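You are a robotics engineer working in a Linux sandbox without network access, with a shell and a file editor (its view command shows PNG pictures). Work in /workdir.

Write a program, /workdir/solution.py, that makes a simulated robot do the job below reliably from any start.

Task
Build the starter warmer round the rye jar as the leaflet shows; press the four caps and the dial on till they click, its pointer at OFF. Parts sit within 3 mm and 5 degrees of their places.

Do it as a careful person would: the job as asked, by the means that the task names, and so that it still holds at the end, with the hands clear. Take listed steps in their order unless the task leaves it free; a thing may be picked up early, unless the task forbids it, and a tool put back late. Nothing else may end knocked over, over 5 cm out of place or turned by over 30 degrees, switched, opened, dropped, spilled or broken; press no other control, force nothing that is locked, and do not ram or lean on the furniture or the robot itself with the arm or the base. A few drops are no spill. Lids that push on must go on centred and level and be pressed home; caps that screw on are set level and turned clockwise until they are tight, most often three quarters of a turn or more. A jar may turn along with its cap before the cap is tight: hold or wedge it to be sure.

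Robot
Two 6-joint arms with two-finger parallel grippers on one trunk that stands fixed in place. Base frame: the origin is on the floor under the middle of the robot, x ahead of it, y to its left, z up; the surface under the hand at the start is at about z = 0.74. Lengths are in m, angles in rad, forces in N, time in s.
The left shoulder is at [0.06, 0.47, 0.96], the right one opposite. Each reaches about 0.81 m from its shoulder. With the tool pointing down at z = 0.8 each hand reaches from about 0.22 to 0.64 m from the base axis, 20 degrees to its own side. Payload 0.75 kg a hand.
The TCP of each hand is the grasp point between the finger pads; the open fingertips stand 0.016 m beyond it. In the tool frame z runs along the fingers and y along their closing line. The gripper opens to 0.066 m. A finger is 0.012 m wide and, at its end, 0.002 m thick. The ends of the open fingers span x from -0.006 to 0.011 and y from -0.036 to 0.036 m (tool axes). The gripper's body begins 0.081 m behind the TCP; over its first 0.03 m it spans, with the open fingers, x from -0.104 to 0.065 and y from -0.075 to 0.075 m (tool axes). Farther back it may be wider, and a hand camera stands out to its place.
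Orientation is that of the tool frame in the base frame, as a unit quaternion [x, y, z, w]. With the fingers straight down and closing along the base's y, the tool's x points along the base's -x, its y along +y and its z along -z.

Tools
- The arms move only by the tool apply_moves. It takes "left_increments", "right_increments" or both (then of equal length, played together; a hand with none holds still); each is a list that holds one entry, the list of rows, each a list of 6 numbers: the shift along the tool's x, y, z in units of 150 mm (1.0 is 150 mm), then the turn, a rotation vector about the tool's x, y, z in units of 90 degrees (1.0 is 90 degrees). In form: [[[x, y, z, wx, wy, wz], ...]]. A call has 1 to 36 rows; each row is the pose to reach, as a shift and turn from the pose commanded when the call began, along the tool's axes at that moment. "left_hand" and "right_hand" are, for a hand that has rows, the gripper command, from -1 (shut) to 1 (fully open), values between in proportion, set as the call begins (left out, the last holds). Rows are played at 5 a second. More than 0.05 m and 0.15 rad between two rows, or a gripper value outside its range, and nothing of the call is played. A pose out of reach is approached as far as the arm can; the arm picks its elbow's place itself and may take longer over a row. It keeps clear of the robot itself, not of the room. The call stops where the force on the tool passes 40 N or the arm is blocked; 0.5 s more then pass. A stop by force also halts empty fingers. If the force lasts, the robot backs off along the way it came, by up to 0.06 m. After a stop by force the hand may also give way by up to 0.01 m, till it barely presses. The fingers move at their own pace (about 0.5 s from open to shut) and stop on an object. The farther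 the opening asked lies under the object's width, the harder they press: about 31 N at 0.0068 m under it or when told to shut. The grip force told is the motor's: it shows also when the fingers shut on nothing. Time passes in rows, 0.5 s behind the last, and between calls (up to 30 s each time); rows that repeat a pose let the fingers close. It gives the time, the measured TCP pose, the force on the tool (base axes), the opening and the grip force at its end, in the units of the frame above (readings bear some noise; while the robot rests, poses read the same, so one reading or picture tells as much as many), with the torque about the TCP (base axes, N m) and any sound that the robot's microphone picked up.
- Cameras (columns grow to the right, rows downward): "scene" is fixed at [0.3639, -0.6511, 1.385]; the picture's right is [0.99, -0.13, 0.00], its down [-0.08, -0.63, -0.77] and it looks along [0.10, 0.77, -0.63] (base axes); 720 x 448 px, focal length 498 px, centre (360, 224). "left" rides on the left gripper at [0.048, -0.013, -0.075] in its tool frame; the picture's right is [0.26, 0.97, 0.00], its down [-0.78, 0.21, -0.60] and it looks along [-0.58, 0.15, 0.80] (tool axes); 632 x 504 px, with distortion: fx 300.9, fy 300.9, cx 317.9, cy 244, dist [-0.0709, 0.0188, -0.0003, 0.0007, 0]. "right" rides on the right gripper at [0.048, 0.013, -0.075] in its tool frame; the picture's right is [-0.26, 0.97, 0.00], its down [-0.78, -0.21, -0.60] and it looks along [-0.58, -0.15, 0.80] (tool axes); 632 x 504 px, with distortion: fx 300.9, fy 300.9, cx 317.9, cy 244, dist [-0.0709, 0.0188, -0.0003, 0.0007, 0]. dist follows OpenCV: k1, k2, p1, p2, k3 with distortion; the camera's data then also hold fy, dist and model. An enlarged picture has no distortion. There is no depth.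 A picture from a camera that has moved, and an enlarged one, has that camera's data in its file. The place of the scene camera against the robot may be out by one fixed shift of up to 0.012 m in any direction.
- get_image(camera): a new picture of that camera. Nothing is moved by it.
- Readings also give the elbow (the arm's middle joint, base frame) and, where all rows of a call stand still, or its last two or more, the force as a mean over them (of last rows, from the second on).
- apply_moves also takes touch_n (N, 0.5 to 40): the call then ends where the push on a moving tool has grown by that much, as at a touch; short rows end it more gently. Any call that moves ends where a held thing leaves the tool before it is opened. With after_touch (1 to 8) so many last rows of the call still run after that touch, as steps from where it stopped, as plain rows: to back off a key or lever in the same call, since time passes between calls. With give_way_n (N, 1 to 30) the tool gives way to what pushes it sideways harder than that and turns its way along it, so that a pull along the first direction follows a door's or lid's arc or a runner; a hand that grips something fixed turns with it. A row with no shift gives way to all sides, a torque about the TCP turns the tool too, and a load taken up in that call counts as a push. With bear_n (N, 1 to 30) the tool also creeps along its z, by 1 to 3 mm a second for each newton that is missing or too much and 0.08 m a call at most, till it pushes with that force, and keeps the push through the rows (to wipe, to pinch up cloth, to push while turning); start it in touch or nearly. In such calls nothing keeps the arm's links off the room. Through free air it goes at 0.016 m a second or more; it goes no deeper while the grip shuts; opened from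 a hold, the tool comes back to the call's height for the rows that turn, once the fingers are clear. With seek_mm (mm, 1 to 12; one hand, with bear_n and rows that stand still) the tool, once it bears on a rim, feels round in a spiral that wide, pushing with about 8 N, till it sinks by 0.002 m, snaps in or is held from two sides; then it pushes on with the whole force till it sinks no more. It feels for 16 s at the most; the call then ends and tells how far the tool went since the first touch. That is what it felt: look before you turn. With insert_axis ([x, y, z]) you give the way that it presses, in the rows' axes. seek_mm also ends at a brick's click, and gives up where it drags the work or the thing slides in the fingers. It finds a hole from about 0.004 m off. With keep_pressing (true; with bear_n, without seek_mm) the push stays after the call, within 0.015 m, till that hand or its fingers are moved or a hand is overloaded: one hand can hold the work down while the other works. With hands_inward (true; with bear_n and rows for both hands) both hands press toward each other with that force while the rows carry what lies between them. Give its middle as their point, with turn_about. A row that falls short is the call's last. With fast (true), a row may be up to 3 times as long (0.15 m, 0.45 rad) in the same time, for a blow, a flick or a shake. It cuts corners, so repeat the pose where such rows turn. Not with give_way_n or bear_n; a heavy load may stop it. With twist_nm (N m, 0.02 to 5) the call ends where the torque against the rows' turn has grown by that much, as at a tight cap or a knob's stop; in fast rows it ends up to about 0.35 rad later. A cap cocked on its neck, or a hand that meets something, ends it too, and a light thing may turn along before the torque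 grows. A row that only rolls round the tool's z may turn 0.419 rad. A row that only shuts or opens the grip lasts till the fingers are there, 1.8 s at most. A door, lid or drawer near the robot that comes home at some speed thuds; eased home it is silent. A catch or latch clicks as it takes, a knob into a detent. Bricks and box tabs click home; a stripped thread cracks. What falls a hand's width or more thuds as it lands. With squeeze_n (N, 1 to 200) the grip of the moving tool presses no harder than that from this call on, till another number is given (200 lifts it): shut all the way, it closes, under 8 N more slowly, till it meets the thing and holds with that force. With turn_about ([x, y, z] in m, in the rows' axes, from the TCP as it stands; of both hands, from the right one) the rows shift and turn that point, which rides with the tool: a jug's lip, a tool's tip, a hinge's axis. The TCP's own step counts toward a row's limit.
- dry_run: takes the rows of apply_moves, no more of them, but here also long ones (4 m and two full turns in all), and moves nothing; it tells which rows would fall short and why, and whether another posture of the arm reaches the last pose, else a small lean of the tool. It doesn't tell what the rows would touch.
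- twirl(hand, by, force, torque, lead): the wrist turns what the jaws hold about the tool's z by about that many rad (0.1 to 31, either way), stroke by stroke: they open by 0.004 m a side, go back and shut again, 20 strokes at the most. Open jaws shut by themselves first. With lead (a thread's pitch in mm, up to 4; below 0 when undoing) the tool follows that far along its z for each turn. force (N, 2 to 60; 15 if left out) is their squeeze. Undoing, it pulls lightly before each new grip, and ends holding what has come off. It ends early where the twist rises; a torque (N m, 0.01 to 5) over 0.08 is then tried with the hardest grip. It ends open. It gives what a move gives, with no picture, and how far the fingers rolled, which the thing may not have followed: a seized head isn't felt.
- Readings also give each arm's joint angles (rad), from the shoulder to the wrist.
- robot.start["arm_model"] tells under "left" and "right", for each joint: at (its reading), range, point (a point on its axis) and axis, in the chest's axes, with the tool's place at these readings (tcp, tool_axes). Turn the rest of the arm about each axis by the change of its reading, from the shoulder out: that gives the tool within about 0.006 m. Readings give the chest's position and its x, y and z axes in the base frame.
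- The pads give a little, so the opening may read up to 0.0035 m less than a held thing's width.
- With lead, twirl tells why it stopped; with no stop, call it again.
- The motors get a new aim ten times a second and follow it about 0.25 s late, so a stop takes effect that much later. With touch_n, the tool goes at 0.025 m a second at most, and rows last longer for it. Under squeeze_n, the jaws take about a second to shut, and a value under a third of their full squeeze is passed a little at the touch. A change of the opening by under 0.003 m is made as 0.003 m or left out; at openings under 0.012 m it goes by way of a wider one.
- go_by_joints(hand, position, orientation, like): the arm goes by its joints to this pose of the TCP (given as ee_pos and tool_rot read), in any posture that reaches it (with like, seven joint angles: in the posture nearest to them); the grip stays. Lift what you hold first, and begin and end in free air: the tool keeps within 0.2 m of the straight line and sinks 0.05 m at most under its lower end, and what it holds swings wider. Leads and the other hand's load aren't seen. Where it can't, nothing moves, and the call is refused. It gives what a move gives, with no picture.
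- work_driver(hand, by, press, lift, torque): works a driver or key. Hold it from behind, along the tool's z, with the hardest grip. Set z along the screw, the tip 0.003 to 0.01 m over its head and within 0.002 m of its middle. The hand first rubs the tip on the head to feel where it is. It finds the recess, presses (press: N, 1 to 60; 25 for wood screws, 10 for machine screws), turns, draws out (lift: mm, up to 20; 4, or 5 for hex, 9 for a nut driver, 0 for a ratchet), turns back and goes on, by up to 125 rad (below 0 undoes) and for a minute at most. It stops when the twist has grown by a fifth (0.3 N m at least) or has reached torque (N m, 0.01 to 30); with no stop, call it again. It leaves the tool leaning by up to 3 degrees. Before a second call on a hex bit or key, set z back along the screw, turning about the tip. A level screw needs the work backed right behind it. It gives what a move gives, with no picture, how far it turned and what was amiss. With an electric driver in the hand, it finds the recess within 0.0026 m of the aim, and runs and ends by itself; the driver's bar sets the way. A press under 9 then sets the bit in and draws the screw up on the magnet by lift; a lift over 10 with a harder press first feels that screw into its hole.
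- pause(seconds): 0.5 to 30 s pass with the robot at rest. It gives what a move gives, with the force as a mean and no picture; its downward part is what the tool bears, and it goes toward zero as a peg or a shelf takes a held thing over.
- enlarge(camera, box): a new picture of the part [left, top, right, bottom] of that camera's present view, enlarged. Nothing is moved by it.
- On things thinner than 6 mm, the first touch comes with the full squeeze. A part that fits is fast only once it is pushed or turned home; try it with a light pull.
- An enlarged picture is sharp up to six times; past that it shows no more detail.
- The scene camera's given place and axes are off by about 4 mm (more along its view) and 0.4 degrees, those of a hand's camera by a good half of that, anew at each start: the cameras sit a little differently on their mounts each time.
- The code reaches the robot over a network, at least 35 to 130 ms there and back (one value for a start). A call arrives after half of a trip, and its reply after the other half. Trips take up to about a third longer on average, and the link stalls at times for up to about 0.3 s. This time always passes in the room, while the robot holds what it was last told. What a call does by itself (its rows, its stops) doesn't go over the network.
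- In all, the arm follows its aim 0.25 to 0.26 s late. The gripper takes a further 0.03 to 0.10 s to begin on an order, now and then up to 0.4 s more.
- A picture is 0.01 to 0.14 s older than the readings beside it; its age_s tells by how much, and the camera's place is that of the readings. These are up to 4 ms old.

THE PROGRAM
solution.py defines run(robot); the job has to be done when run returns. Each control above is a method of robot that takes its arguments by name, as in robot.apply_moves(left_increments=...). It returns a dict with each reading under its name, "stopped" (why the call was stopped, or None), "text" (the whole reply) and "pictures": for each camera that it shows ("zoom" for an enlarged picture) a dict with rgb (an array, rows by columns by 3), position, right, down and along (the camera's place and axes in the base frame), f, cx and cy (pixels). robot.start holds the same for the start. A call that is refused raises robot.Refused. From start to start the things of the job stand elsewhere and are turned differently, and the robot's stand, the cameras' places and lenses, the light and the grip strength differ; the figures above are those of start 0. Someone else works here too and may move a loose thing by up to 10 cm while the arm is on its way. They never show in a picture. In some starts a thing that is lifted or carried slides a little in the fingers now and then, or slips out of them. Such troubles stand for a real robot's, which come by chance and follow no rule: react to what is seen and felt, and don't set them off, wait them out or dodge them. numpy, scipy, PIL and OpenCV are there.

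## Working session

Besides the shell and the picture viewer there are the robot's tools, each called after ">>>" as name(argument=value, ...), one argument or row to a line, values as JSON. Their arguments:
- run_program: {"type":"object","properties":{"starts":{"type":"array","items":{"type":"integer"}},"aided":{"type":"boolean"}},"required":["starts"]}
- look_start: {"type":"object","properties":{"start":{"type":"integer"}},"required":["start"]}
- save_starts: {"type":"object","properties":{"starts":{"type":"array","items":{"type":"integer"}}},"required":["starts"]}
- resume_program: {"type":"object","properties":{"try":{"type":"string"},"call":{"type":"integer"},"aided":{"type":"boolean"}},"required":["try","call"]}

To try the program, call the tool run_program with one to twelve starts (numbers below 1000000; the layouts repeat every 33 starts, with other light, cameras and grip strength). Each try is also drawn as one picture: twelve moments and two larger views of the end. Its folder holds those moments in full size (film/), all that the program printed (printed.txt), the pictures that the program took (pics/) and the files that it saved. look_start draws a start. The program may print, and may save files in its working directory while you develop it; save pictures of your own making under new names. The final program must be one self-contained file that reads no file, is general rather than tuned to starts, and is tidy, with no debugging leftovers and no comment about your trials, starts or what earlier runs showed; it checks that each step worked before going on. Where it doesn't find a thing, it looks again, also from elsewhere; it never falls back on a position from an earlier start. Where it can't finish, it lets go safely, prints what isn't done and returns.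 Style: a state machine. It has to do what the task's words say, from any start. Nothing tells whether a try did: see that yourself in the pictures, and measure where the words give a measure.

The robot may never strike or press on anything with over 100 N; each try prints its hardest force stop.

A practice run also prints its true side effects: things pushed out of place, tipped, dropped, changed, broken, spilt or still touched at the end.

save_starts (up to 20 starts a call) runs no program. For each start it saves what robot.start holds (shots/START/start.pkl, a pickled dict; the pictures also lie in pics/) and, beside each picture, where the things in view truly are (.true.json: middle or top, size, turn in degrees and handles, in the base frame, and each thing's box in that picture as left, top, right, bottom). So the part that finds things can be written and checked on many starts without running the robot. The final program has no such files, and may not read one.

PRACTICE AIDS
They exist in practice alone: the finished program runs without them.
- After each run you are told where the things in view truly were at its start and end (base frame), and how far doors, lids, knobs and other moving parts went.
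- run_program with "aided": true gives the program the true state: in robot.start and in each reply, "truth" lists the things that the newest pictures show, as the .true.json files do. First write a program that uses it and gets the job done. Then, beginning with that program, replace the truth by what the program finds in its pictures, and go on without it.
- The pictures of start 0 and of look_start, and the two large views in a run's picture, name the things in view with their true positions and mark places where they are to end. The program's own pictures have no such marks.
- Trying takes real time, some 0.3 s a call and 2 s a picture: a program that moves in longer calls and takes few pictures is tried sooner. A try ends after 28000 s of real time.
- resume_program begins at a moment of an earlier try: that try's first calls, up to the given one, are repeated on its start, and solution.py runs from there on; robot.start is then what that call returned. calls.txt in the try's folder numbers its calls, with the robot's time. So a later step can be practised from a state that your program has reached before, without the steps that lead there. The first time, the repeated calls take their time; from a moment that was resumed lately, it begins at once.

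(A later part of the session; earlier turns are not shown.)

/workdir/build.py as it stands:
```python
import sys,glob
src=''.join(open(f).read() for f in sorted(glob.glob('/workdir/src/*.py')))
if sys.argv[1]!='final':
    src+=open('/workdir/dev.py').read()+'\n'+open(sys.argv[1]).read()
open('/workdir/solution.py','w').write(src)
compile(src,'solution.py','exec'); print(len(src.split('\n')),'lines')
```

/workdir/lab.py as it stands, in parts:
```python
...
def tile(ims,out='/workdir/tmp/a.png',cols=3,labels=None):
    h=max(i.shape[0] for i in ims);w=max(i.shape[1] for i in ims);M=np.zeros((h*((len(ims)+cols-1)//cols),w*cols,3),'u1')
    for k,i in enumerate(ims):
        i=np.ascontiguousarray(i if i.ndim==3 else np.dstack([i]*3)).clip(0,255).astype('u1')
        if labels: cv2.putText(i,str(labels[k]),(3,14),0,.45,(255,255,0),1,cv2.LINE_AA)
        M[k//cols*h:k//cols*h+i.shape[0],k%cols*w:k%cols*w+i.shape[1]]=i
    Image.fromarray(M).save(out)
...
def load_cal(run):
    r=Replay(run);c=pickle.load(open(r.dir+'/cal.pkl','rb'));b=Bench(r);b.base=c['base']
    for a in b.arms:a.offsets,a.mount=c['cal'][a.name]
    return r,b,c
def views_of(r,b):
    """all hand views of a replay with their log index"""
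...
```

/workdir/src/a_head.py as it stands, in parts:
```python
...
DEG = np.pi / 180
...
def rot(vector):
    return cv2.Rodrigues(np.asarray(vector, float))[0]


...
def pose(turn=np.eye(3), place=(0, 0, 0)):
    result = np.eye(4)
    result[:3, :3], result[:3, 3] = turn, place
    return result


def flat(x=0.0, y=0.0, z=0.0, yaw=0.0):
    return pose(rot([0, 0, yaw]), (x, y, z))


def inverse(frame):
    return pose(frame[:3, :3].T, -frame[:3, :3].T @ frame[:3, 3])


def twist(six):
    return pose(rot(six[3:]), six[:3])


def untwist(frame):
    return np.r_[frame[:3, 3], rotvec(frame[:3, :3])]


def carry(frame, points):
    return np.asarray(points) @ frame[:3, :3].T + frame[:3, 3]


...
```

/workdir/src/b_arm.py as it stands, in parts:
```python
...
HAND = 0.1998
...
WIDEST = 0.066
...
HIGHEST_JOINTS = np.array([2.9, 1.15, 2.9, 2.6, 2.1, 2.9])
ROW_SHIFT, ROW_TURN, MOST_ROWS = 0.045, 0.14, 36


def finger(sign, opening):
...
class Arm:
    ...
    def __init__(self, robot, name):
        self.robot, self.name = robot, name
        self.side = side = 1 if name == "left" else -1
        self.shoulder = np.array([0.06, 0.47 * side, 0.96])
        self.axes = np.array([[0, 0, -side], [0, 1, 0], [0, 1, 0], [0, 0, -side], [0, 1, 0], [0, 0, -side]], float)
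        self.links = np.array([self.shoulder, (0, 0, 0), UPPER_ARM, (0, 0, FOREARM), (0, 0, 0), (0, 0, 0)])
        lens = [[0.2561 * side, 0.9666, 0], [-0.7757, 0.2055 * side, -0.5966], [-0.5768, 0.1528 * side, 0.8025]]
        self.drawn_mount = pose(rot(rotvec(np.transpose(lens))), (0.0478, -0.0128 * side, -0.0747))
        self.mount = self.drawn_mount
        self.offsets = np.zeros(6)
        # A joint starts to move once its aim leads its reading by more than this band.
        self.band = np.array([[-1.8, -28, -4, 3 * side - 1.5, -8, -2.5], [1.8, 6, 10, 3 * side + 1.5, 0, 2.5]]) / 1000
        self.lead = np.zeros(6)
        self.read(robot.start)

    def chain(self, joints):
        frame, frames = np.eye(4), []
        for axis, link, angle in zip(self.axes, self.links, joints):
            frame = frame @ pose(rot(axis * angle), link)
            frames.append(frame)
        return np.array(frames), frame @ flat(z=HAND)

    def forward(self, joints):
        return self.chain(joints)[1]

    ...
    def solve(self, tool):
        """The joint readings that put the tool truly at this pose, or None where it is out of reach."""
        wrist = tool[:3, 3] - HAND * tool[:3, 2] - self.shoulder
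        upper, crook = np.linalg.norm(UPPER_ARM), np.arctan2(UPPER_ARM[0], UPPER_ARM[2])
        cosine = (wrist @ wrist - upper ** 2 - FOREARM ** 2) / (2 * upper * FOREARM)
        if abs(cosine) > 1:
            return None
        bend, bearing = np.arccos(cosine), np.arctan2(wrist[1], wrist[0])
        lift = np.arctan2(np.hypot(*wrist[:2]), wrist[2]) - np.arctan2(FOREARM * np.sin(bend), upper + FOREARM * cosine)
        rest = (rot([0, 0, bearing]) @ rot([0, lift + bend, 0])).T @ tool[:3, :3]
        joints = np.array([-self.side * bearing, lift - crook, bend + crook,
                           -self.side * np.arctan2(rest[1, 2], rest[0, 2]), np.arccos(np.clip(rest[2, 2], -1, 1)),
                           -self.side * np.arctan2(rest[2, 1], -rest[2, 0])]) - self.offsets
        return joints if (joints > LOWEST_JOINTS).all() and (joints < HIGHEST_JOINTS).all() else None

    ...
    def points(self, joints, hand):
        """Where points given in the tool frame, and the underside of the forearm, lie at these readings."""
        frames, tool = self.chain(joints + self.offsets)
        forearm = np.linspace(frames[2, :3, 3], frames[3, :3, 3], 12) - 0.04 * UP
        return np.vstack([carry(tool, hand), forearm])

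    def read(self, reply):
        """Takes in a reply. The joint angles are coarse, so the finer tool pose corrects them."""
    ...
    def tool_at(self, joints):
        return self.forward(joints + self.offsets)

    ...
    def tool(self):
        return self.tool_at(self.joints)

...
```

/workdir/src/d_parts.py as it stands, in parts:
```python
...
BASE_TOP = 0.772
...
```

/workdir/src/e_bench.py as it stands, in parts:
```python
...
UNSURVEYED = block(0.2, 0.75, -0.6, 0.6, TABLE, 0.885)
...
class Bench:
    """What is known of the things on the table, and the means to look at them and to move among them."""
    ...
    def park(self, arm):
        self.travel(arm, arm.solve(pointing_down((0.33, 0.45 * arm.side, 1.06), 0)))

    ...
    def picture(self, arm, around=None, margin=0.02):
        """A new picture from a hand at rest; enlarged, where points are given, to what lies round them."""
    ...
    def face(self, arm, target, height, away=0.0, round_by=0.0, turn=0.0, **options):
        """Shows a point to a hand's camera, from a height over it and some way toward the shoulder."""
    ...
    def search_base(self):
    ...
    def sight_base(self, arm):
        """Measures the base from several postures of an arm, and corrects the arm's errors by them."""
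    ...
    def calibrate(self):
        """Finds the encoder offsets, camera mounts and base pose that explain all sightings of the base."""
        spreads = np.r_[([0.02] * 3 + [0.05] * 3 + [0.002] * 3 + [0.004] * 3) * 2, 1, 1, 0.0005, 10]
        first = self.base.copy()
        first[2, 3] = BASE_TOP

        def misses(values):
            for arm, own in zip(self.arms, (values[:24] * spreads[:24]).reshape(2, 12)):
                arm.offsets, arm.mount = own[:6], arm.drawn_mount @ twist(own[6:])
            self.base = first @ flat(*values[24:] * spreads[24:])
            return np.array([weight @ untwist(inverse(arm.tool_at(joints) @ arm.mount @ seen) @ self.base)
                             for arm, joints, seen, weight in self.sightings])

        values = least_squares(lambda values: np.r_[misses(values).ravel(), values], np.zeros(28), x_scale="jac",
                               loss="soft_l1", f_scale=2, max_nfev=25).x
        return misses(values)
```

View /workdir/tmp/a.png

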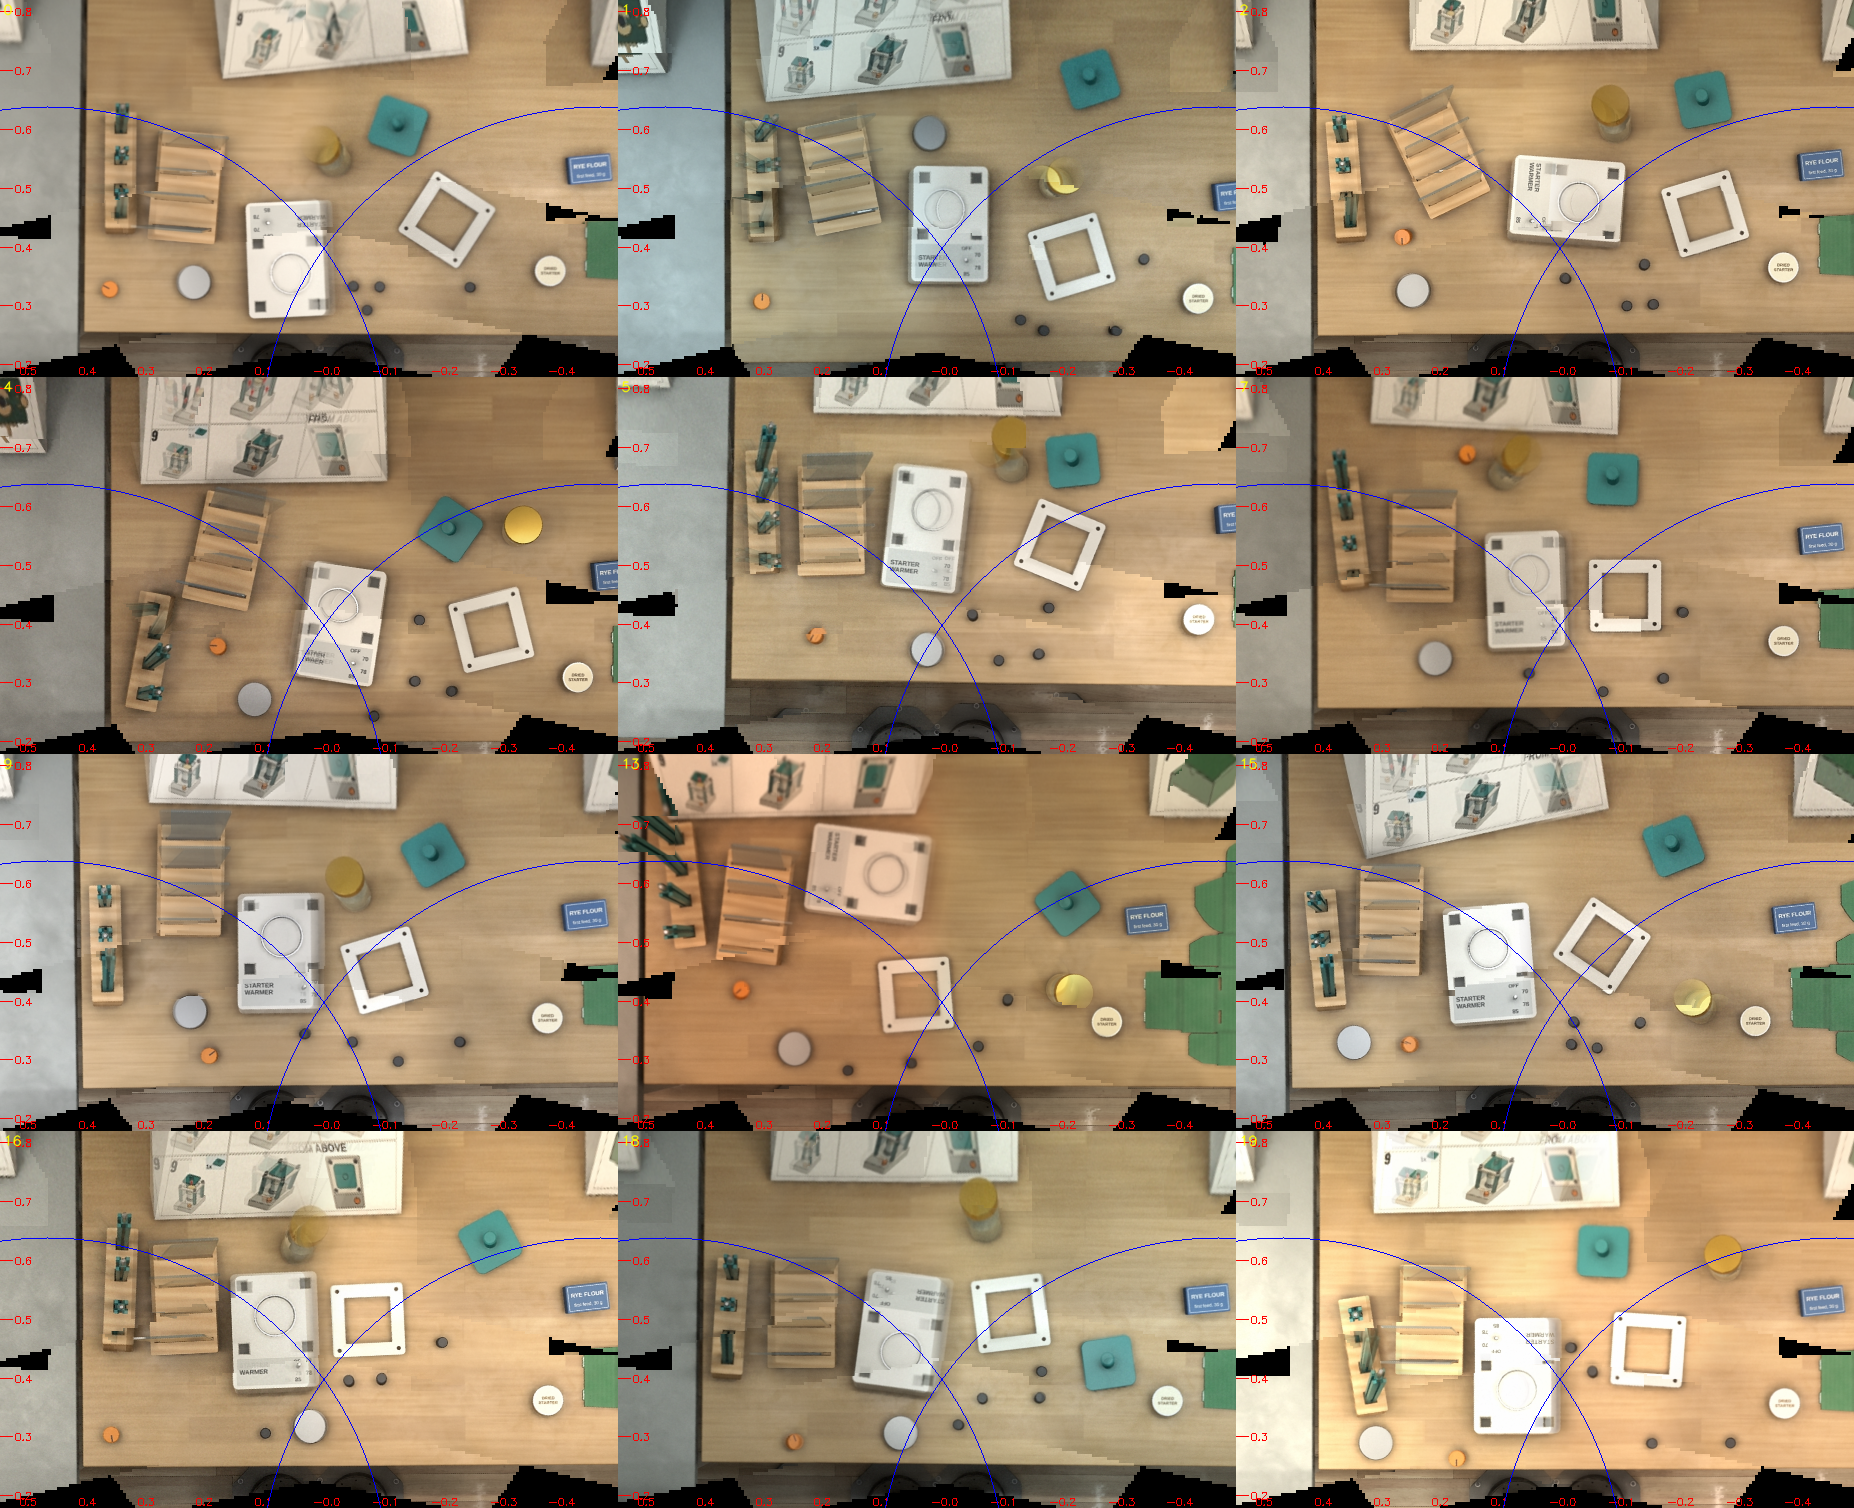

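```bash
cd /workdir && cat > exp/t_flex.py <<'EOF'
exec(open('/workdir/lab.py').read())
def grav(a,q):
    F,T=a.chain(q);P=F[:,:3,3];A=np.einsum("nij,nj->ni",F[:,:3,:3],a.axes)
    pts=[(P[1]+P[2])/2,(P[2]+P[3])/2,(P[3]+T[:3,3])/2];m=[.8,.75,.85];first=[1,3,5];tau=np.zeros(6)
    for p,mm,f in zip(pts,m,first):
        for j in range(f+1): tau[j]+=A[j]@np.cross(p-P[j],[0,0,-9.81*mm])
    return tau
D=[]
for n in (0,1,2,4,5,7,9,13,15,16,18,19):
    r,b,c=load_cal(f'009_start{n}');t=[t for t in c['truth'] if t['name']=='warmer base'][0]
    B=flat(*t['centre'][:2],.772,t['yaw']*DEG)@flat(y=.0285)
    for parts in ('none','flex','scale','root'):
        S=[(b.left if s[0]=='left' else b.right,)+s[1:] for s in c['sight']];G=[grav(s[0],s[1]) for s in S]
        ex={'none':[1e-9]*6,'flex':[1e-9,.01,.01,.02,.02,1e-9],'scale':[.02]*6,'root':[.003]*3+[.01]*3}[parts]
        sp=np.r_[([.02]*3+[.05]*3+[.002]*3+[.004]*3+ex)*2,.0004,.0004,.001,.005]
        def f(x):
            v=x*sp;R=[];Bb=B@flat(*v[36:])
            for (a,q,seen,w),g in zip(S,G):
                o=v[:18] if a.side>0 else v[18:36]
                qq=q+o[:6]+(o[12:]*g if parts=='flex' else 0)+(o[12:]*(q-[.7,0,1.4,0,1.6,0]) if parts=='scale' else 0)
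                T=a.forward(qq)
                if parts=='root':T=flat(*a.shoulder)@twist(o[12:])@flat(*-a.shoulder)@T
                R.append(w@untwist(inverse(T@a.drawn_mount@twist(o[6:12])@seen)@Bb))
            return np.r_[np.ravel(R),x]
        s=least_squares(f,np.zeros(40),x_scale='jac',loss='soft_l1',f_scale=2,max_nfev=20);v=s.x*sp
        print(n,parts,'cost %.0f'%s.cost,'base',(v[36:]*1e3).round(1),*(((v[12:18]*1e3).round(1),(v[30:36]*1e3).round(1)) if parts!='none' else ((v[:6]*1e3).round(),(v[18:24]*1e3).round())))
EOF
python3 exp/t_flex.py
```

```text
0 none cost 37 base [ -2.2  -0.3   1.  -12.3] [-1.  4. -9. 29. -8. 68.] [-6.  2.  0. -6. 21. 36.]
0 flex cost 31 base [ -1.4   0.1   0.9 -12.1] [-0.   0.2  3.4  2.  -4.8 -0. ] [-0.   0.   0.3  1.8  2.8  0. ]
0 scale cost 30 base [ -1.5   0.1   1.  -12.2] [ 1.   3.1  2.7 -0.6  4.   0. ] [ 0.6  1.3  0.8 -0.8 -0.8 -0.2]
0 root cost 24 base [-0.   0.   0.2 -6. ] [-2.4  1.7 -1.2 -2.3 -3.2  0.9] [ 3.1  0.4 -0.6 -1.5  2.7  0. ]
1 none cost 59 base [ 2.   0.2  1.6 -3.8] [-9. -3. -0. 30.  1. 36.] [ 18.  -0.   5. -60.  -8. -46.]
1 flex cost 57 base [ 1.6  0.3  0.9 -3.7] [ 0.  -0.  -0.1  3.1  0.5  0. ] [-0.  -0.1  0.2  1.3  3.5  0. ]
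1 scale cost 59 base [ 2.2  0.3  0.8 -4.5] [-1.8 -1.9 -0.8 -1.6 -0.3 -0.4] [ 0.9  1.7  1.1 -1.1 -0.3 -0.4]
1 root cost 35 base [ 0.  -0.   0.3 -3.3] [-1.7  1.2 -1.9 -1.6  0.8  2.3] [ 1.7  1.3 -1.  -5.5 -5.   4.3]
2 none cost 55 base [ 0.1 -2.4  0.8  7.5] [-14.  -6.  12.  13.   4.   2.] [-1.  3. -7. 18. -4. 21.]
2 flex cost 43 base [ 0.1 -1.   1.2  6.4] [ 0.  -0.7 -0.8 -7.  -4.4 -0. ] [-0.   0.2  2.5  4.2 -4.1  0. ]
2 scale cost 44 base [-0.1 -1.2  0.7  6.5] [-1.7 -3.   0.5  4.6  2.6 -0.3] [ 1.8  2.9  1.9 -2.5  1.4  0.3]
2 root cost 30 base [ 0.  -0.   0.2  5.5] [ 2.9  0.1 -1.  -2.2 -9.8  1.4] [-1.8 -0.9 -0.9 -0.5  3.6 -1. ]
4 none cost 60 base [-1.  -2.8  1.2 -8.2] [ 15.   1.  -2. -53.  20. -12.] [ -4.  -0.  -5.  17.  22. -40.]
4 flex cost 48 base [-1.4 -1.2 -0.3 -8.3] [ 0.  -0.7 -2.   2.3  1.8  0. ] [ 0.  -0.4 -1.3  0.7  6.1 -0. ]
4 scale cost 48 base [-1.4 -1.4 -0.2 -8.4] [-4.7 -7.  -2.3 -3.5  0.7 -0.5] [ 3.9  3.7  4.1  0.7 -0.1 -0.6]
4 root cost 35 base [-0.1 -0.1  0.2 -5.8] [ 0.9 -4.1 -0.1  4.1  5.  -1.9] [ 2.4 -1.  -2.   2.9  1.4 -1.1]
5 none cost 93 base [  2.1   0.7   2.1 -15.2] [ 20.   6. -10. -34. -12.   4.] [-37. -11.   4.  75.  40. -14.]
5 flex cost 122 base [ -1.6   0.2   1.4 -11. ] [-0.   0.3 -0.3  8.2 -4.1 -0. ] [-0.  -0.4 -0.2 -4.1 -2.7 -0. ]
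5 scale cost 71 base [  2.    0.4   2.1 -15.1] [ 3.8  2.  -0.4 -4.9 -0.9  0.5] [-2.8  1.4  3.2  3.   2.1 -1. ]
5 root cost 43 base [ 0.  -0.   0.4 -8.8] [-4.   1.5 -2.2  0.1  5.6 -3. ] [ 4.1 -1.4 -1.6  7.  -2.1 -5.4]
7 none cost 71 base [-1.1  4.1  1.7 -3. ] [  6.  -0.   1. -26. -19.  20.] [  6.  -2.  -4.  -1. -30.  71.]
7 flex cost 62 base [-0.8  2.8  2.  -4. ] [ 0.  -0.2 -0.7  1.9 -5.3  0. ] [-0.   0.4  1.   6.5 -0.  -0. ]
7 scale cost 67 base [-0.8  3.7  1.2 -3.4] [4.  3.4 2.9 0.2 1.2 0.2] [ 0.8  3.   0.  -2.7 -1.6 -0.9]
7 root cost 34 base [-0.   0.1  0.2 -1.2] [-3.8 -1.2 -0.9  2.5 -2.4 -1.3] [-5.2 -1.8 -1.4  0.3  8.3  0.8]
9 none cost 70 base [-2.1  3.2  2.2 10.6] [-35.  -9.   2.  74.  13.  -7.] [  5.   3.  -8.   2. -24. -29.]
9 flex cost 55 base [-1.3  1.5  3.8  9.6] [-0.  -0.1 -2.  -3.  -6.6  0. ] [-0.   0.6 -0.9  4.5 -2.   0. ]
9 scale cost 62 base [-0.4  1.7  2.5  8.4] [-4.4 -3.9 -2.2  1.7  1.1 -0.1] [ 3.8  0.4 -2.1 -5.3 -1.6  0. ]
9 root cost 32 base [0.  0.1 0.4 5.5] [ 0.   2.3 -1.9 -4.5 -2.9  4.4] [-5.2 -2.  -2.1 -2.8  2.9  0.6]
13 none cost 58 base [-3.7  1.3  1.1 -6.8] [  6.   8. -10.  -4. -21.  52.] [-13.  -0.  -0.  21.   2. -82.]
13 flex cost 42 base [-2.2  0.6  1.7 -5.1] [ 0.   0.2 -2.8  6.6 -4.1  0. ] [ 0.  -0.6  3.8 -2.1 -2.   0. ]
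13 scale cost 40 base [-1.9  0.4  1.8 -4.8] [ 3.9  2.9 -0.8 -6.3 -1.   0.8] [ 2.9 -0.1  1.   1.5 -0.7  0.5]
13 root cost 26 base [-0.1 -0.   0.2 -4.2] [-5.3  0.2 -1.1  0.3  7.2 -0.3] [-0.5 -1.  -0.4  0.7 -4.2 -1.6]
15 none cost 92 base [1.  2.4 0.3 7.7] [-44.  -3.   1. 113.   9.  94.] [  8.   7.  -3. -31.  -8.  75.]
15 flex cost 189 base [ 4.5 -0.2  0.8  5.3] [  0.   -0.    0.4  -3.  -10.4   0. ] [ 0.   0.3  0.3  5.1 -3.8 -0. ]
15 scale cost 267 base [ 4.8 -0.4  0.2  7.8] [-1.3 -1.8 -3.7 -0.9 -3.9  0.9] [ 6.2  2.1 -1.5 -3.1 -1.5  0.2]
15 root cost 53 base [-0.8  0.   0.2 -0.2] [ 1.4  8.  -0.1 -4.1 -0.9 14.9] [-2.7  1.3 -1.9 -3.6 -6.8  5. ]
16 none cost 49 base [-0.4 -1.5  1.4  2.6] [ -3.  -3.  -1.   1.  22. -17.] [  6.   1.  -1. -16.  11.  -5.]
16 flex cost 43 base [-0.2 -0.4  0.4  2.4] [ 0.  -0.5 -0.7 -1.3  1.6  0. ] [ 0.  -0.5 -0.4  0.2  0.5  0. ]
16 scale cost 42 base [-0.2 -0.3  0.2  2.4] [-3.8 -4.2 -0.6  0.4  0.3 -0.1] [ 0.7  0.3  1.9  0.   0.7 -0.2]
16 root cost 30 base [-0.  -0.1  0.4 -0.7] [ 2.4  0.  -1.6 -3.1  3.2  0.4] [ 1.5 -0.2 -1.8 -0.6 -5.7  1.4]
18 none cost 75 base [-2.  -2.   1.9 -6.6] [ 15.  12. -22. -15.   0. -14.] [-19.  -6.   3.  36.  10. -32.]
18 flex cost 63 base [-1.6 -0.4  3.3 -5.3] [ 0.   0.5 -4.4  5.3  0.7  0. ] [ 0.   0.4  1.1 -2.2 -2.7  0. ]
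18 scale cost 60 base [-1.3 -0.4  3.1 -4.9] [ 4.1  7.6  3.6 -3.9  1.9  0.7] [-0.6  0.7 -1.1  1.7 -1.4  0.3]
18 root cost 28 base [-0.  -0.   0.4 -1.4] [-2.6  2.3 -2.8  1.2  9.6 -2.4] [ 1.2 -0.5 -0.6  4.   2.3 -2.7]
19 none cost 86 base [0.2 7.  0.5 3.1] [ 11.   1.   4. -29.  31. -64.] [ 21.  11. -12. -53.  39. -58.]
19 flex cost 150 base [ 1.1  1.5 -1.1  4.2] [ 0.  -0.1  0.6 -6.2 -2.1  0. ] [-0.  -0.1 -0.5 11.5 11.4 -0. ]
19 scale cost 93 base [ 0.4  3.7 -0.6  3.7] [-6.6 -7.2 -1.9  1.   1.8 -0.1] [-3.5 -5.1 -4.2 -9.  -6.1  0.1]
19 root cost 51 base [ 0.3  1.5  0.4 -1.7] [ 7.9  1.7  0.4  0.3 -1.  -8.3] [ 3.5  3.1 -1.  -5.8  5.7  7.3]
```

```bash
cd /workdir && cat > exp/t_flex2.py <<'EOF'
exec(open('/workdir/exp/t_flex.py').read().split('D=[]')[0])
from multiprocessing import Pool
base=dict(off=[.015]*3+[.05]*3,mount=[.002]*3+[.004]*3)
M={'root':dict(root=[.003]*3+[.005]*2+[1e-9]),
'rootT':dict(root=[.003]*3+[1e-9]*3),
'rootR':dict(root=[1e-9]*3+[.005]*2+[1e-9]),
'root+len':dict(root=[.003]*3+[.005]*2+[1e-9],len=[.001]*4),
'root+flex':dict(root=[.003]*3+[.005]*2+[1e-9],flex=[1e-9,.002,.002,.005,.005,1e-9]),
'root+scale':dict(root=[.003]*3+[.005]*2+[1e-9],scale=[.004]*6),
'root+axes':dict(root=[.003]*3+[.005]*2+[1e-9],axes=[.002]*15),
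'root+lens':dict(root=[.003]*3+[.005]*2+[1e-9],lens=[.005]),
}
def one(n):
    r,b,c=load_cal(f'009_start{n}');t=[t for t in c['truth'] if t['name']=='warmer base'][0];out={}
    B=flat(*t['centre'][:2],.772,t['yaw']*DEG)@flat(y=.0285)
    S=[(b.left if s[0]=='left' else b.right,)+s[1:] for s in c['sight']];G=[grav(s[0],s[1]) for s in S]
    for name,ex in M.items():
        P=dict(base,**ex);sp1=np.concatenate(list(P.values()));k=len(sp1);sp=np.r_[sp1,sp1,.0003,.0003,.0003,.005]
        cut=np.cumsum([len(v) for v in P.values()])[:-1]
        def f(x):
            v=x*sp;R=[];Bb=B@flat(*v[-4:]);O=[dict(zip(P,np.split(w,cut))) for w in(v[:k],v[k:2*k])]
            for (a,q,seen,w),g in zip(S,G):
                o=O[a.side<0];qq=q+o['off']+o.get('flex',0)*g+o.get('scale',0)*(q-[.7,0,1.4,0,1.6,0])
                L=a.links.copy();L[0]=0;H=HAND
                if 'len' in o: L[2,0]+=o['len'][0];L[2,2]+=o['len'][1];L[3,2]+=o['len'][2];L[4,0]+=o['len'][3]
                T=flat(*a.shoulder)@twist(o['root'])
                for j in range(6):
                    T=T@pose(rot(a.axes[j]*qq[j]),L[j])
                    if 'axes' in o and j<5:T=T@pose(rot(o['axes'][3*j:3*j+3]))
                s2=seen.copy()
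                if 'lens' in o:s2[2,3]*=1+o['lens'][0]
                R.append(w@untwist(inverse(T@flat(z=H)@a.drawn_mount@twist(o['mount'])@s2)@Bb))
            return np.r_[np.ravel(R),x]
        x=np.zeros(len(sp))
        for it in range(4):
            r0=f(x);J=np.stack([(f(x+e*1e-4)-r0)/1e-4 for e in np.eye(len(x))],1);x=x-np.linalg.lstsq(J,r0,rcond=None)[0]
        r0=f(x);out[name]=(r0@r0/2,r0@r0/2+.5*np.linalg.slogdet(J.T@J)[1],(x*sp)[12:k],(x*sp)[k+12:2*k],(x*sp)[-4:])
    return out
R=Pool(2).map(one,(0,1,2,4,5,7,9,13,15,16,18,19))
for m in M:
    print(m,'cost',np.round([r[m][0] for r in R]),'evidence %.0f'%sum(r[m][1] for r in R))
    X=np.array([r[m][i] for r in R for i in(2,3)])*1e3;print('    mean',X.mean(0).round(1)[:12],'sd',X.std(0).round(1)[:12],'z %.2f'%np.mean([r[m][4][2]*1e3 for r in R]))
EOF
time python3 exp/t_flex2.py
```

```text
root cost [26. 41. 34. 40. 50. 40. 36. 29. 58. 34. 32. 51.] evidence 1601
    mean [ 0.   0.1 -1.5 -0.6  0.4 -0. ] sd [3.4 2.  0.8 3.  4.6 0. ] z 0.03
rootT cost [29. 58. 52. 46. 63. 55. 41. 38. 84. 49. 49. 61.] evidence 1700
    mean [-0.   0.1 -1.5 -0.   0.   0. ] sd [3.4 2.  0.9 0.  0.  0. ] z 0.03
rootR cost [ 54.  67.  54.  86. 108. 101. 105.  76. 111.  51.  84. 198.] evidence 2129
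    mean [-0.   0.  -0.  -0.2  1.8  0. ] sd [0.  0.  0.  4.1 5.7 0. ] z 0.49
root+len cost [25. 40. 34. 36. 46. 39. 34. 28. 56. 32. 30. 50.] evidence 1633
    mean [ 0.  -0.1 -1.4 -0.6  0.4  0.  -0.  -0.2  0.1  0.1] sd [3.2 2.  0.9 3.  4.5 0.  0.1 0.3 0.3 0.4] z 0.03
root+flex cost [23. 38. 31. 35. 43. 36. 33. 25. 55. 32. 31. 44.] evidence 1648
    mean [-0.   0.1 -1.4  0.5 -0.5  0.  -0.  -0.1 -0.3  1.4 -0.5  0. ] sd [3.4 2.  0.8 2.9 4.3 0.  0.  0.2 0.9 2.3 2.7 0. ] z 0.03
root+scale cost [22. 37. 32. 32. 38. 35. 32. 24. 55. 31. 29. 44.] evidence 1724
    mean [-0.   0.  -1.2 -0.1 -0.7  0.   0.1  0.2  0.6 -1.2  0.2 -0.1] sd [3.3 2.1 1.  2.8 4.  0.  1.1 1.1 1.  1.4 1.1 0.3] z 0.02
root+axes cost [24. 36. 30. 29. 43. 35. 30. 26. 48. 29. 26. 34.] evidence 1623
    mean [ 0.1  0.1 -1.5 -0.7 -0.1  0.   0.1 -0.   0.   0.  -0.   0.5] sd [3.4 2.  0.8 2.7 4.6 0.  0.7 0.1 0.2 0.8 0.1 0.8] z 0.03
root+lens cost [26. 41. 34. 39. 50. 39. 36. 28. 57. 34. 32. 51.] evidence 1617
    mean [ 0.   0.1 -1.5 -0.6  0.4 -0.   0.6] sd [3.4 2.  0.8 3.  4.6 0.  1.4] z 0.03
real	0m50.879s
user	1m39.508s
sys	0m0.256s
```

```bash
cd /workdir && python3 - <<'EOF'
p='src/b_arm.py';s=open(p).read()
s=s.replace("""        self.mount = self.drawn_mount
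        self.offsets = np.zeros(6)
""","""        self.correct(np.zeros(len(ERRORS)))
""")
s=s.replace('''    def chain(self, joints):''','''    def correct(self, errors):
        """Takes on estimates of the encoder offsets and of how the camera and the shoulder are seated."""
        self.errors, self.offsets = errors, errors[:6]
        self.mount = self.drawn_mount @ twist(errors[6:12])
        self.root = flat(*self.shoulder) @ twist(np.r_[errors[12:], 0]) @ flat(*-self.shoulder)

    def chain(self, joints):''')
s=s.replace("ROW_SHIFT, ROW_TURN, MOST_ROWS = 0.045, 0.14, 36\n","ROW_SHIFT, ROW_TURN, MOST_ROWS = 0.045, 0.14, 36\nERRORS = np.array([0.012] * 3 + [0.05] * 3 + [0.002] * 3 + [0.004] * 3 + [0.003, 0.003, 0.0015, 0.005, 0.005])\n")
s=s.replace("        wrist = tool[:3, 3] - HAND","        tool = inverse(self.root) @ tool\n        wrist = tool[:3, 3] - HAND")
s=s.replace("        return self.forward(joints + self.offsets)","        return self.root @ self.forward(joints + self.offsets)")
s=s.replace("return np.vstack([carry(tool, hand), forearm])","return carry(self.root, np.vstack([carry(tool, hand), forearm]))")
open(p,'w').write(s)
p='src/e_bench.py';s=open(p).read()
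a=s.index('        spreads = np.r_[([0.02]')
s=s[:a]+'''        spreads = np.r_[ERRORS, ERRORS, 1, 1, 10]
        first = self.base

        def misses(values):
            for arm, errors in zip(self.arms, (values * spreads)[:-3].reshape(2, -1)):
                arm.correct(errors)
            self.base = first @ flat(*values[-3:-1], 0, values[-1] * spreads[-1])
            return np.array([weight @ untwist(inverse(arm.tool_at(joints) @ arm.mount @ seen) @ self.base)
                             for arm, joints, seen, weight in self.sightings])

        values = np.r_[self.left.errors, self.right.errors, 0, 0, 0] / spreads
        values = least_squares(lambda values: np.r_[misses(values).ravel(), values], values, x_scale="jac",
                               loss="soft_l1", f_scale=2, max_nfev=12).x
        return misses(values)
'''
open(p,'w').write(s)
p='lab.py';s=open(p).read()
s=s.replace("    for a in b.arms:a.offsets,a.mount=c['cal'][a.name]\n","""    if 'errors' not in c:
        b.sightings=[(b.left if s[0]=='left' else b.right,)+s[1:] for s in c['sight']];b.base[2,3]=BASE_TOP
        for a in b.arms:a.correct(np.r_[c['cal'][a.name][0],np.zeros(11)])
        b.calibrate();m=b.calibrate();print(run,np.sqrt((m**2).mean(1)).round(1),carry(b.base,[0,-.0285,0])-[t for t in c['truth'] if t['name']=='warmer base'][0]['centre'])
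        c['errors']=[a.errors for a in b.arms];c['base']=b.base;pickle.dump(c,open(r.dir+'/cal.pkl','wb'))
    for a,e in zip(b.arms,c['errors']):a.correct(e)
""")
s+="STARTS=(0,1,2,4,5,7,9,13,15,16,18,19)\n"
open(p,'w').write(s)
EOF
cat > exp/t_zoom.py <<'EOF'
exec(open('/workdir/lab.py').read())
for n in STARTS: load_cal(f'009_start{n}')
r,b,c=load_cal('009_start'+sys.argv[1]);V=[v for v in views_of(r,b) if isinstance(c['tags'].get(v.index),dict)]
tile([cv2.resize(v.rgb,None,fx=.7,fy=.7,interpolation=cv2.INTER_AREA) for v in V],cols=5,labels=[f"{v.index} {c['tags'][v.index]['name']} f{v.focal:.0f}" for v in V])
print([t for t in c['truth'] if t['centre'][1]<.47 and not any(k in t['name'] for k in('post','pane'))])
EOF
time python3 exp/t_zoom.py 9
```

```text
009_start0 [0.5 1.  0.7 0.7 0.4 0.7 0.9 0.6 0.3 0.7 0.4 0.6 0.6 0.5 0.9 0.3] [-0.    -0.003  0.01 ]
009_start1 [1.  1.7 0.5 0.7 0.5 0.4 0.8 0.5 0.9 0.4 0.6 0.7 0.6 1.3 0.4 1.1] [ 0.    -0.004  0.01 ]
009_start2 [1.2 0.8 0.8 1.  0.6 0.8 0.9 0.5 0.6 0.5 0.5 0.5 0.7 0.8 0.6 0.5] [-0.001  0.002  0.01 ]
009_start4 [1.1 1.1 0.8 1.2 1.2 0.8 0.7 1.1 0.9 0.3 0.5 0.7 0.3 0.7 0.3] [-0.002  0.003  0.01 ]
009_start5 [0.9 0.5 0.5 0.6 0.6 0.8 1.  0.4 1.3 1.5 1.3 1.1 0.8 1.  0.7 0.5] [ 0.    -0.001  0.01 ]
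009_start7 [1.2 0.5 0.5 0.6 0.7 0.7 0.4 0.6 0.9 0.9 0.9 0.5 0.3 1.7 0.8] [0.005 0.002 0.01 ]
009_start9 [1.  0.5 0.4 1.3 0.7 0.8 0.6 0.6 0.8 0.6 0.6 0.3 0.5 0.9 1.  0.8] [0.003 0.001 0.01 ]
009_start13 [0.9 0.5 0.8 0.5 0.6 0.8 0.8 0.5 1.1 0.2 0.8 0.5 0.6 0.8 0.6] [ 0.004 -0.001  0.01 ]
009_start15 [1.1 1.3 0.5 1.2 0.6 1.  0.6 0.5 0.9 0.5 0.8 1.  0.5 1.5 1.  0.7] [ 0.001 -0.004  0.01 ]
009_start16 [1.1 0.4 0.4 1.  0.9 0.4 0.4 0.4 0.8 0.3 0.7 0.8 0.3 1.5 0.8 0.5] [-0.002  0.     0.01 ]
009_start18 [0.7 0.9 0.5 0.8 0.8 0.9 0.7 0.9 0.7 0.8 0.6 0.9 0.6 0.6 0.5 0.4] [ 0.001 -0.001  0.01 ]
009_start19 [0.8 0.5 0.4 1.3 0.6 0.7 0.7 0.7 0.8 0.9 0.6 1.6 1.1 1.2 1. ] [-0.007 -0.001  0.01 ]
[{'name': 'warmer base', 'centre': [0.473, 0.075, 0.762], 'size': [0.136, 0.193, 0.044], 'yaw': -90.0, 'tilt': 0, 'foot_top_z': [0.74, 0.784]}, {'name': 'heat plate', 'centre': [0.38, 0.225, 0.746], 'size': [0.058, 0.058, 0.012], 'yaw': -45.0, 'tilt': 0, 'foot_top_z': [0.74, 0.752]}, {'name': 'rye starter jar', 'centre': [0.575, -0.057, 0.778], 'size': [0.054, 0.054, 0.076], 'yaw': 87.0, 'tilt': 0, 'foot_top_z': [0.74, 0.816]}, {'name': 'top frame', 'centre': [0.447, -0.107, 0.744], 'size': [0.122, 0.122, 0.008], 'yaw': -74.0, 'tilt': 0, 'foot_top_z': [0.74, 0.748]}, {'name': 'warmer lid', 'centre': [0.641, -0.191, 0.755], 'size': [0.086, 0.086, 0.03], 'yaw': -151.0, 'tilt': 0, 'foot_top_z': [0.74, 0.77]}]
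real	0m20.224s
user	0m20.177s
sys	0m0.176s
```

View /workdir/tmp/a.png

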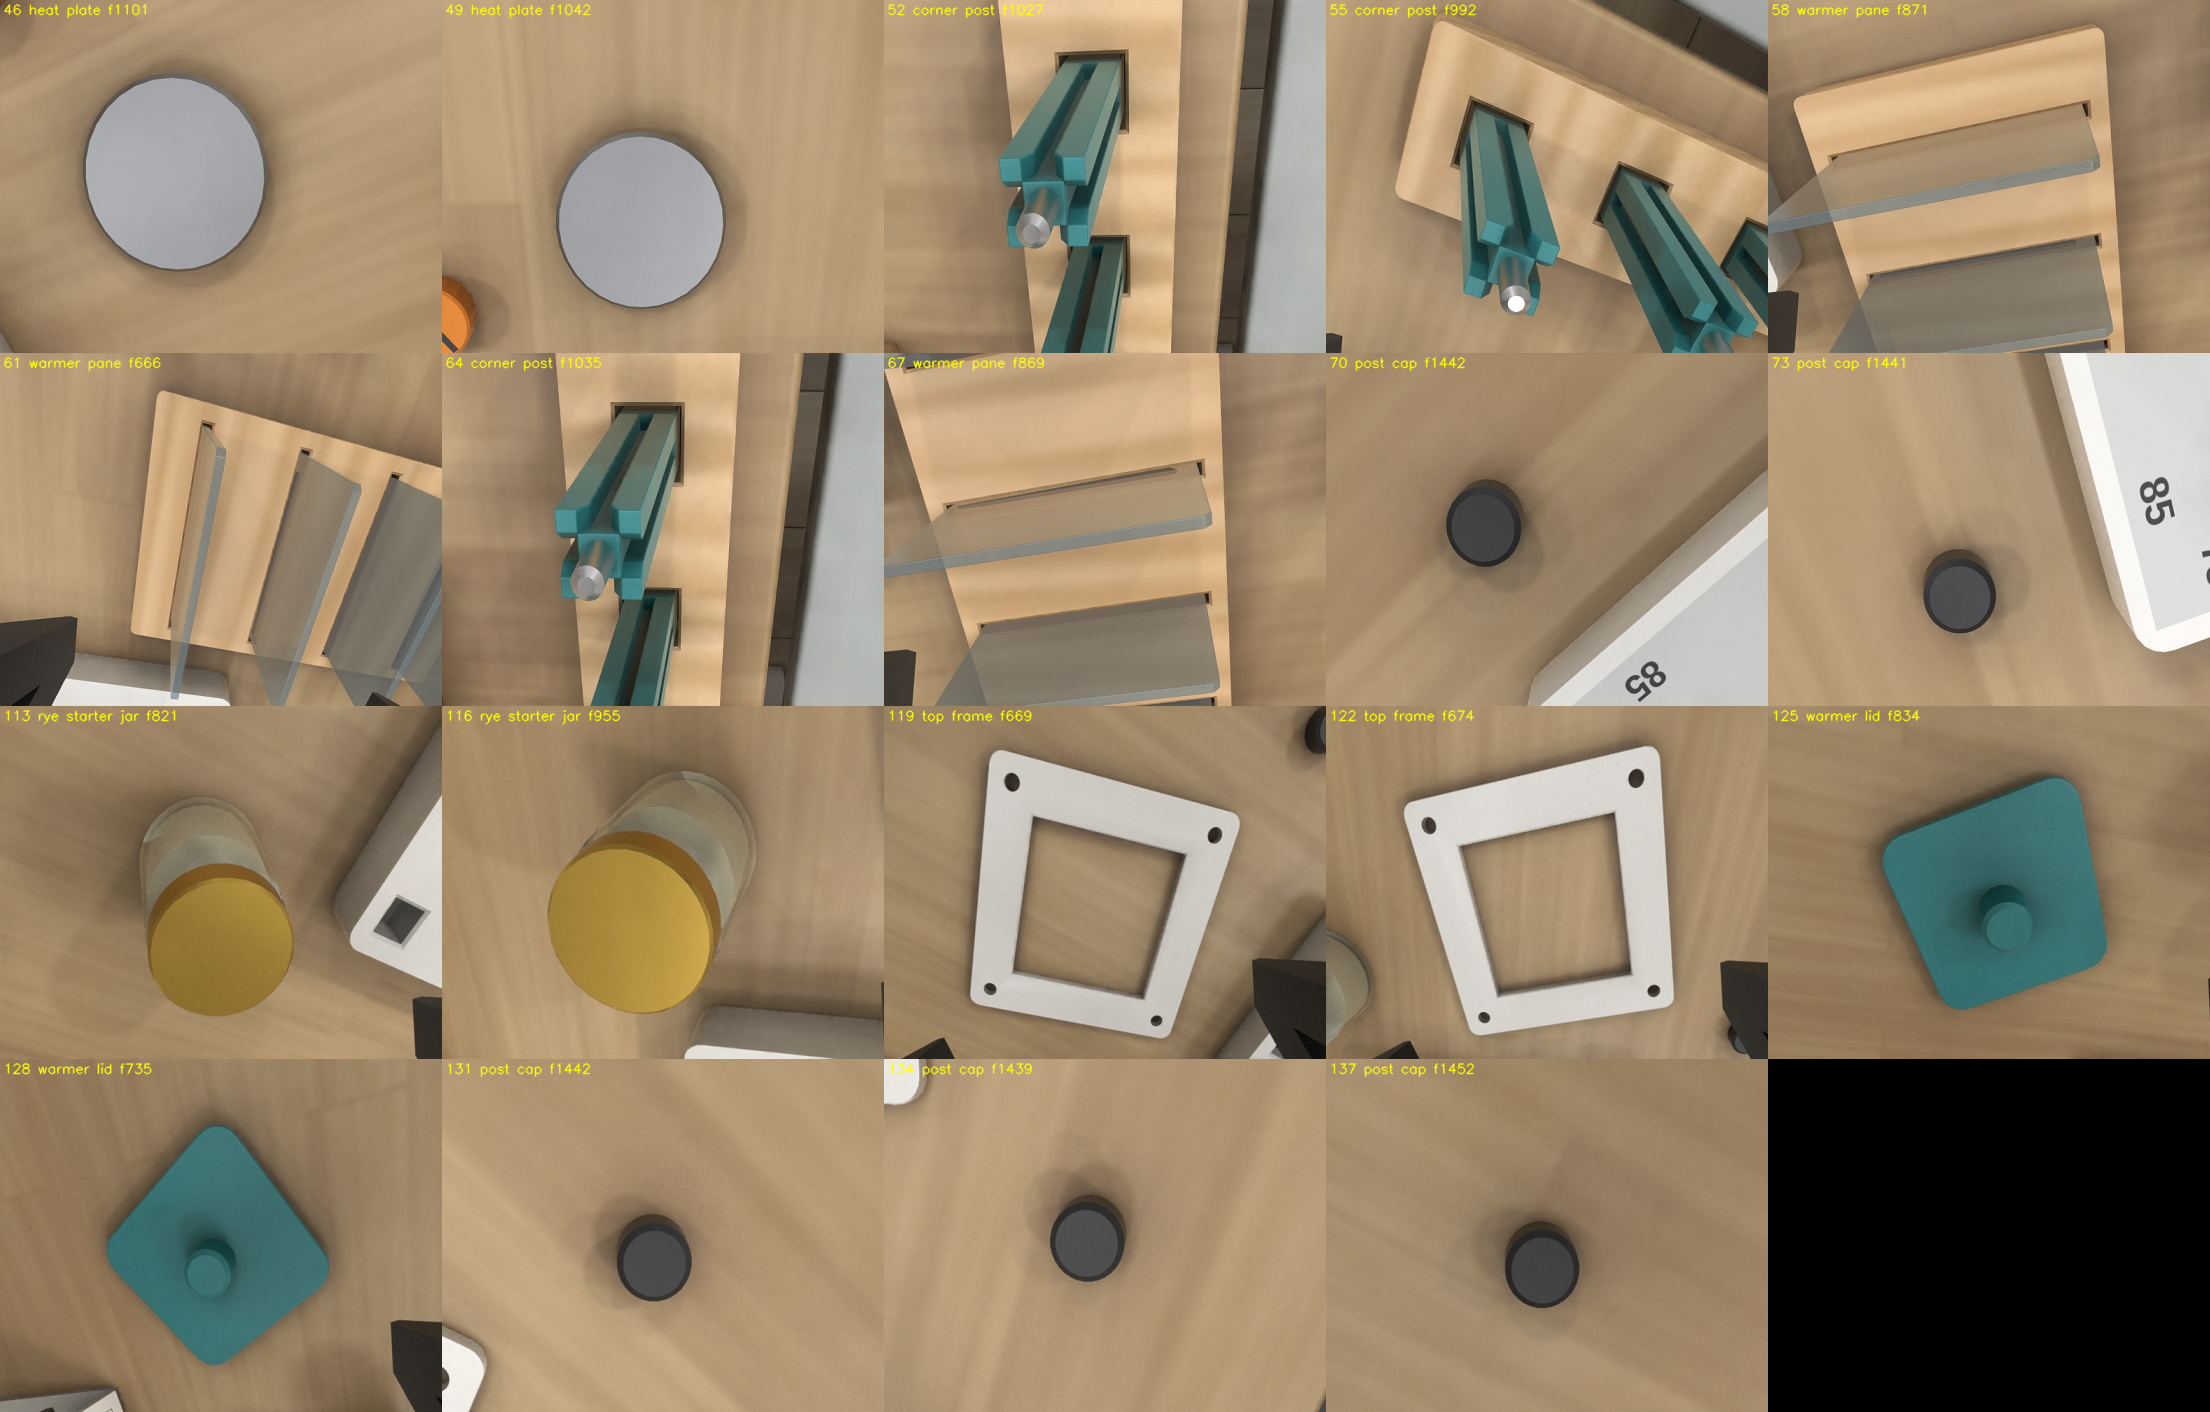

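```bash
cd /workdir && cat > exp/r_geo.py <<'EOF'
def dev_run(robot):
    global UNSURVEYED
    b=Bench(robot)
    b.park(b.right)
    b.search_base();tags={}
    def shot(arm,name,c,half,h,away,rb,turn=None):
        c=np.array(c)
        if b.face(arm,c,h,away,rb*DEG,(rb if turn is None else turn)*DEG,opening=WIDEST):
            b.picture(arm,c+half*np.vstack([np.eye(3),-np.eye(3)]),.004);tags[len(robot.log)-1]=dict(name=name,centre=c)
        else: print('no',name)
    for arm in b.arms:
        b.sight_base(arm)
        if arm.side>0:
            B=lambda *p:carry(b.base,p)
            L=[('dial',(.305,.193,.75),.02),('plate',(.38,.225,.746),.035),('shaft',B(.036,-.0935,.005),.015),('socket',B(-.05,-.05,0),.015),('ring',B(0,0,0),.036),
               ('posttop',(.418,.366,.868),.016),('postrack',(.418,.366,.755),.035),('panetop',(.53,.265,.84),.015),('panerack',(.52,.225,.755),.065),('cap',(.34,.031,.746),.015)]
        else: L=[('jar',(.575,-.057,.778),.045),('lid',(.641,-.191,.752),.055),('frame',(.447,-.107,.745),.075)]
        for name,c,half in L:
            shot(arm,name,c,half,1.0-c[2],.0,0)
            shot(arm,name,c,half,max(.95-c[2],.1),.25,arm.side*(25 if 'post' not in name else 0))
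        b.park(arm)
    _pk.dump(dict(errors=[a.errors for a in b.arms],base=b.base,tags=tags,sight=[(s[0].name,)+s[1:] for s in b.sightings]),open('cal.pkl','wb'))
EOF
python3 build.py exp/r_geo.py
```

```text
789 lines
```

>>> run_program(
  starts=[9],
)

```text
start 9: the program ran to its end; ended at 226 s after 132 calls; force stops 0; side effects: none; picture: runs/010_start9/film.png
truly, at the start (base frame, m): warmer base middle [0.473, 0.075, 0.762], turned -90.0 degrees; heat plate middle [0.38, 0.225, 0.746], turned -45.0 degrees; rye starter jar middle [0.575, -0.057, 0.778], turned 87.0 degrees; corner post middle [0.418, 0.366, 0.813], turned -89.0 degrees; warmer pane middle [0.53, 0.225, 0.794], turned -91.0 degrees; corner post middle [0.468, 0.366, 0.813], turned -89.0 degrees; warmer pane middle [0.575, 0.224, 0.794], turned -91.0 degrees; corner post middle [0.518, 0.367, 0.813], turned -89.0 degrees; warmer pane middle [0.62, 0.223, 0.794], turned -91.0 degrees; corner post middle [0.568, 0.367, 0.813], turned -89.0 degrees; warmer pane middle [0.665, 0.221, 0.794], turned -91.0 degrees; top frame middle [0.447, -0.107, 0.744], turned -74.0 degrees; warmer lid middle [0.641, -0.191, 0.755], turned -151.0 degrees; post cap middle [0.34, 0.031, 0.746], turned -134.0 degrees; post cap middle [0.326, -0.051, 0.746], turned 82.0 degrees; post cap middle [0.325, -0.234, 0.746], turned -15.0 degrees
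truly, at the end (base frame, m): warmer base middle [0.473, 0.075, 0.762], turned -90.0 degrees; heat plate middle [0.38, 0.225, 0.746], turned -45.0 degrees; rye starter jar middle [0.575, -0.057, 0.778], turned 87.0 degrees; corner post middle [0.418, 0.366, 0.813], turned -89.0 degrees; warmer pane middle [0.53, 0.225, 0.794], turned -91.0 degrees; corner post middle [0.468, 0.366, 0.813], turned -89.0 degrees; warmer pane middle [0.575, 0.224, 0.794], turned -91.0 degrees; corner post middle [0.518, 0.367, 0.813], turned -89.0 degrees; warmer pane middle [0.62, 0.223, 0.794], turned -91.0 degrees; corner post middle [0.568, 0.367, 0.813], turned -89.0 degrees; warmer pane middle [0.665, 0.221, 0.794], turned -91.0 degrees; top frame middle [0.447, -0.107, 0.744], turned -74.0 degrees; post cap middle [0.34, 0.031, 0.746], turned -134.0 degrees; post cap middle [0.326, -0.051, 0.746], turned 82.0 degrees; post cap middle [0.325, -0.234, 0.746], turned -15.0 degrees; post cap middle [0.292, -0.128, 0.746], turned 18.0 degrees
```

```bash
cd /workdir && cat > exp/t_zoom.py <<'EOF'
exec(open('/workdir/lab.py').read())
r,b,c=load_cal(sys.argv[1]);V=[v for v in views_of(r,b) if isinstance(c['tags'].get(v.index),dict)]
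tile([cv2.resize(v.rgb,None,fx=.6,fy=.6,interpolation=cv2.INTER_AREA) for v in V],cols=6,labels=[f"{v.index} {c['tags'][v.index]['name']} f{v.focal:.0f}" for v in V])
EOF
python3 exp/t_zoom.py 010_start9
```

```text
(no output)
```

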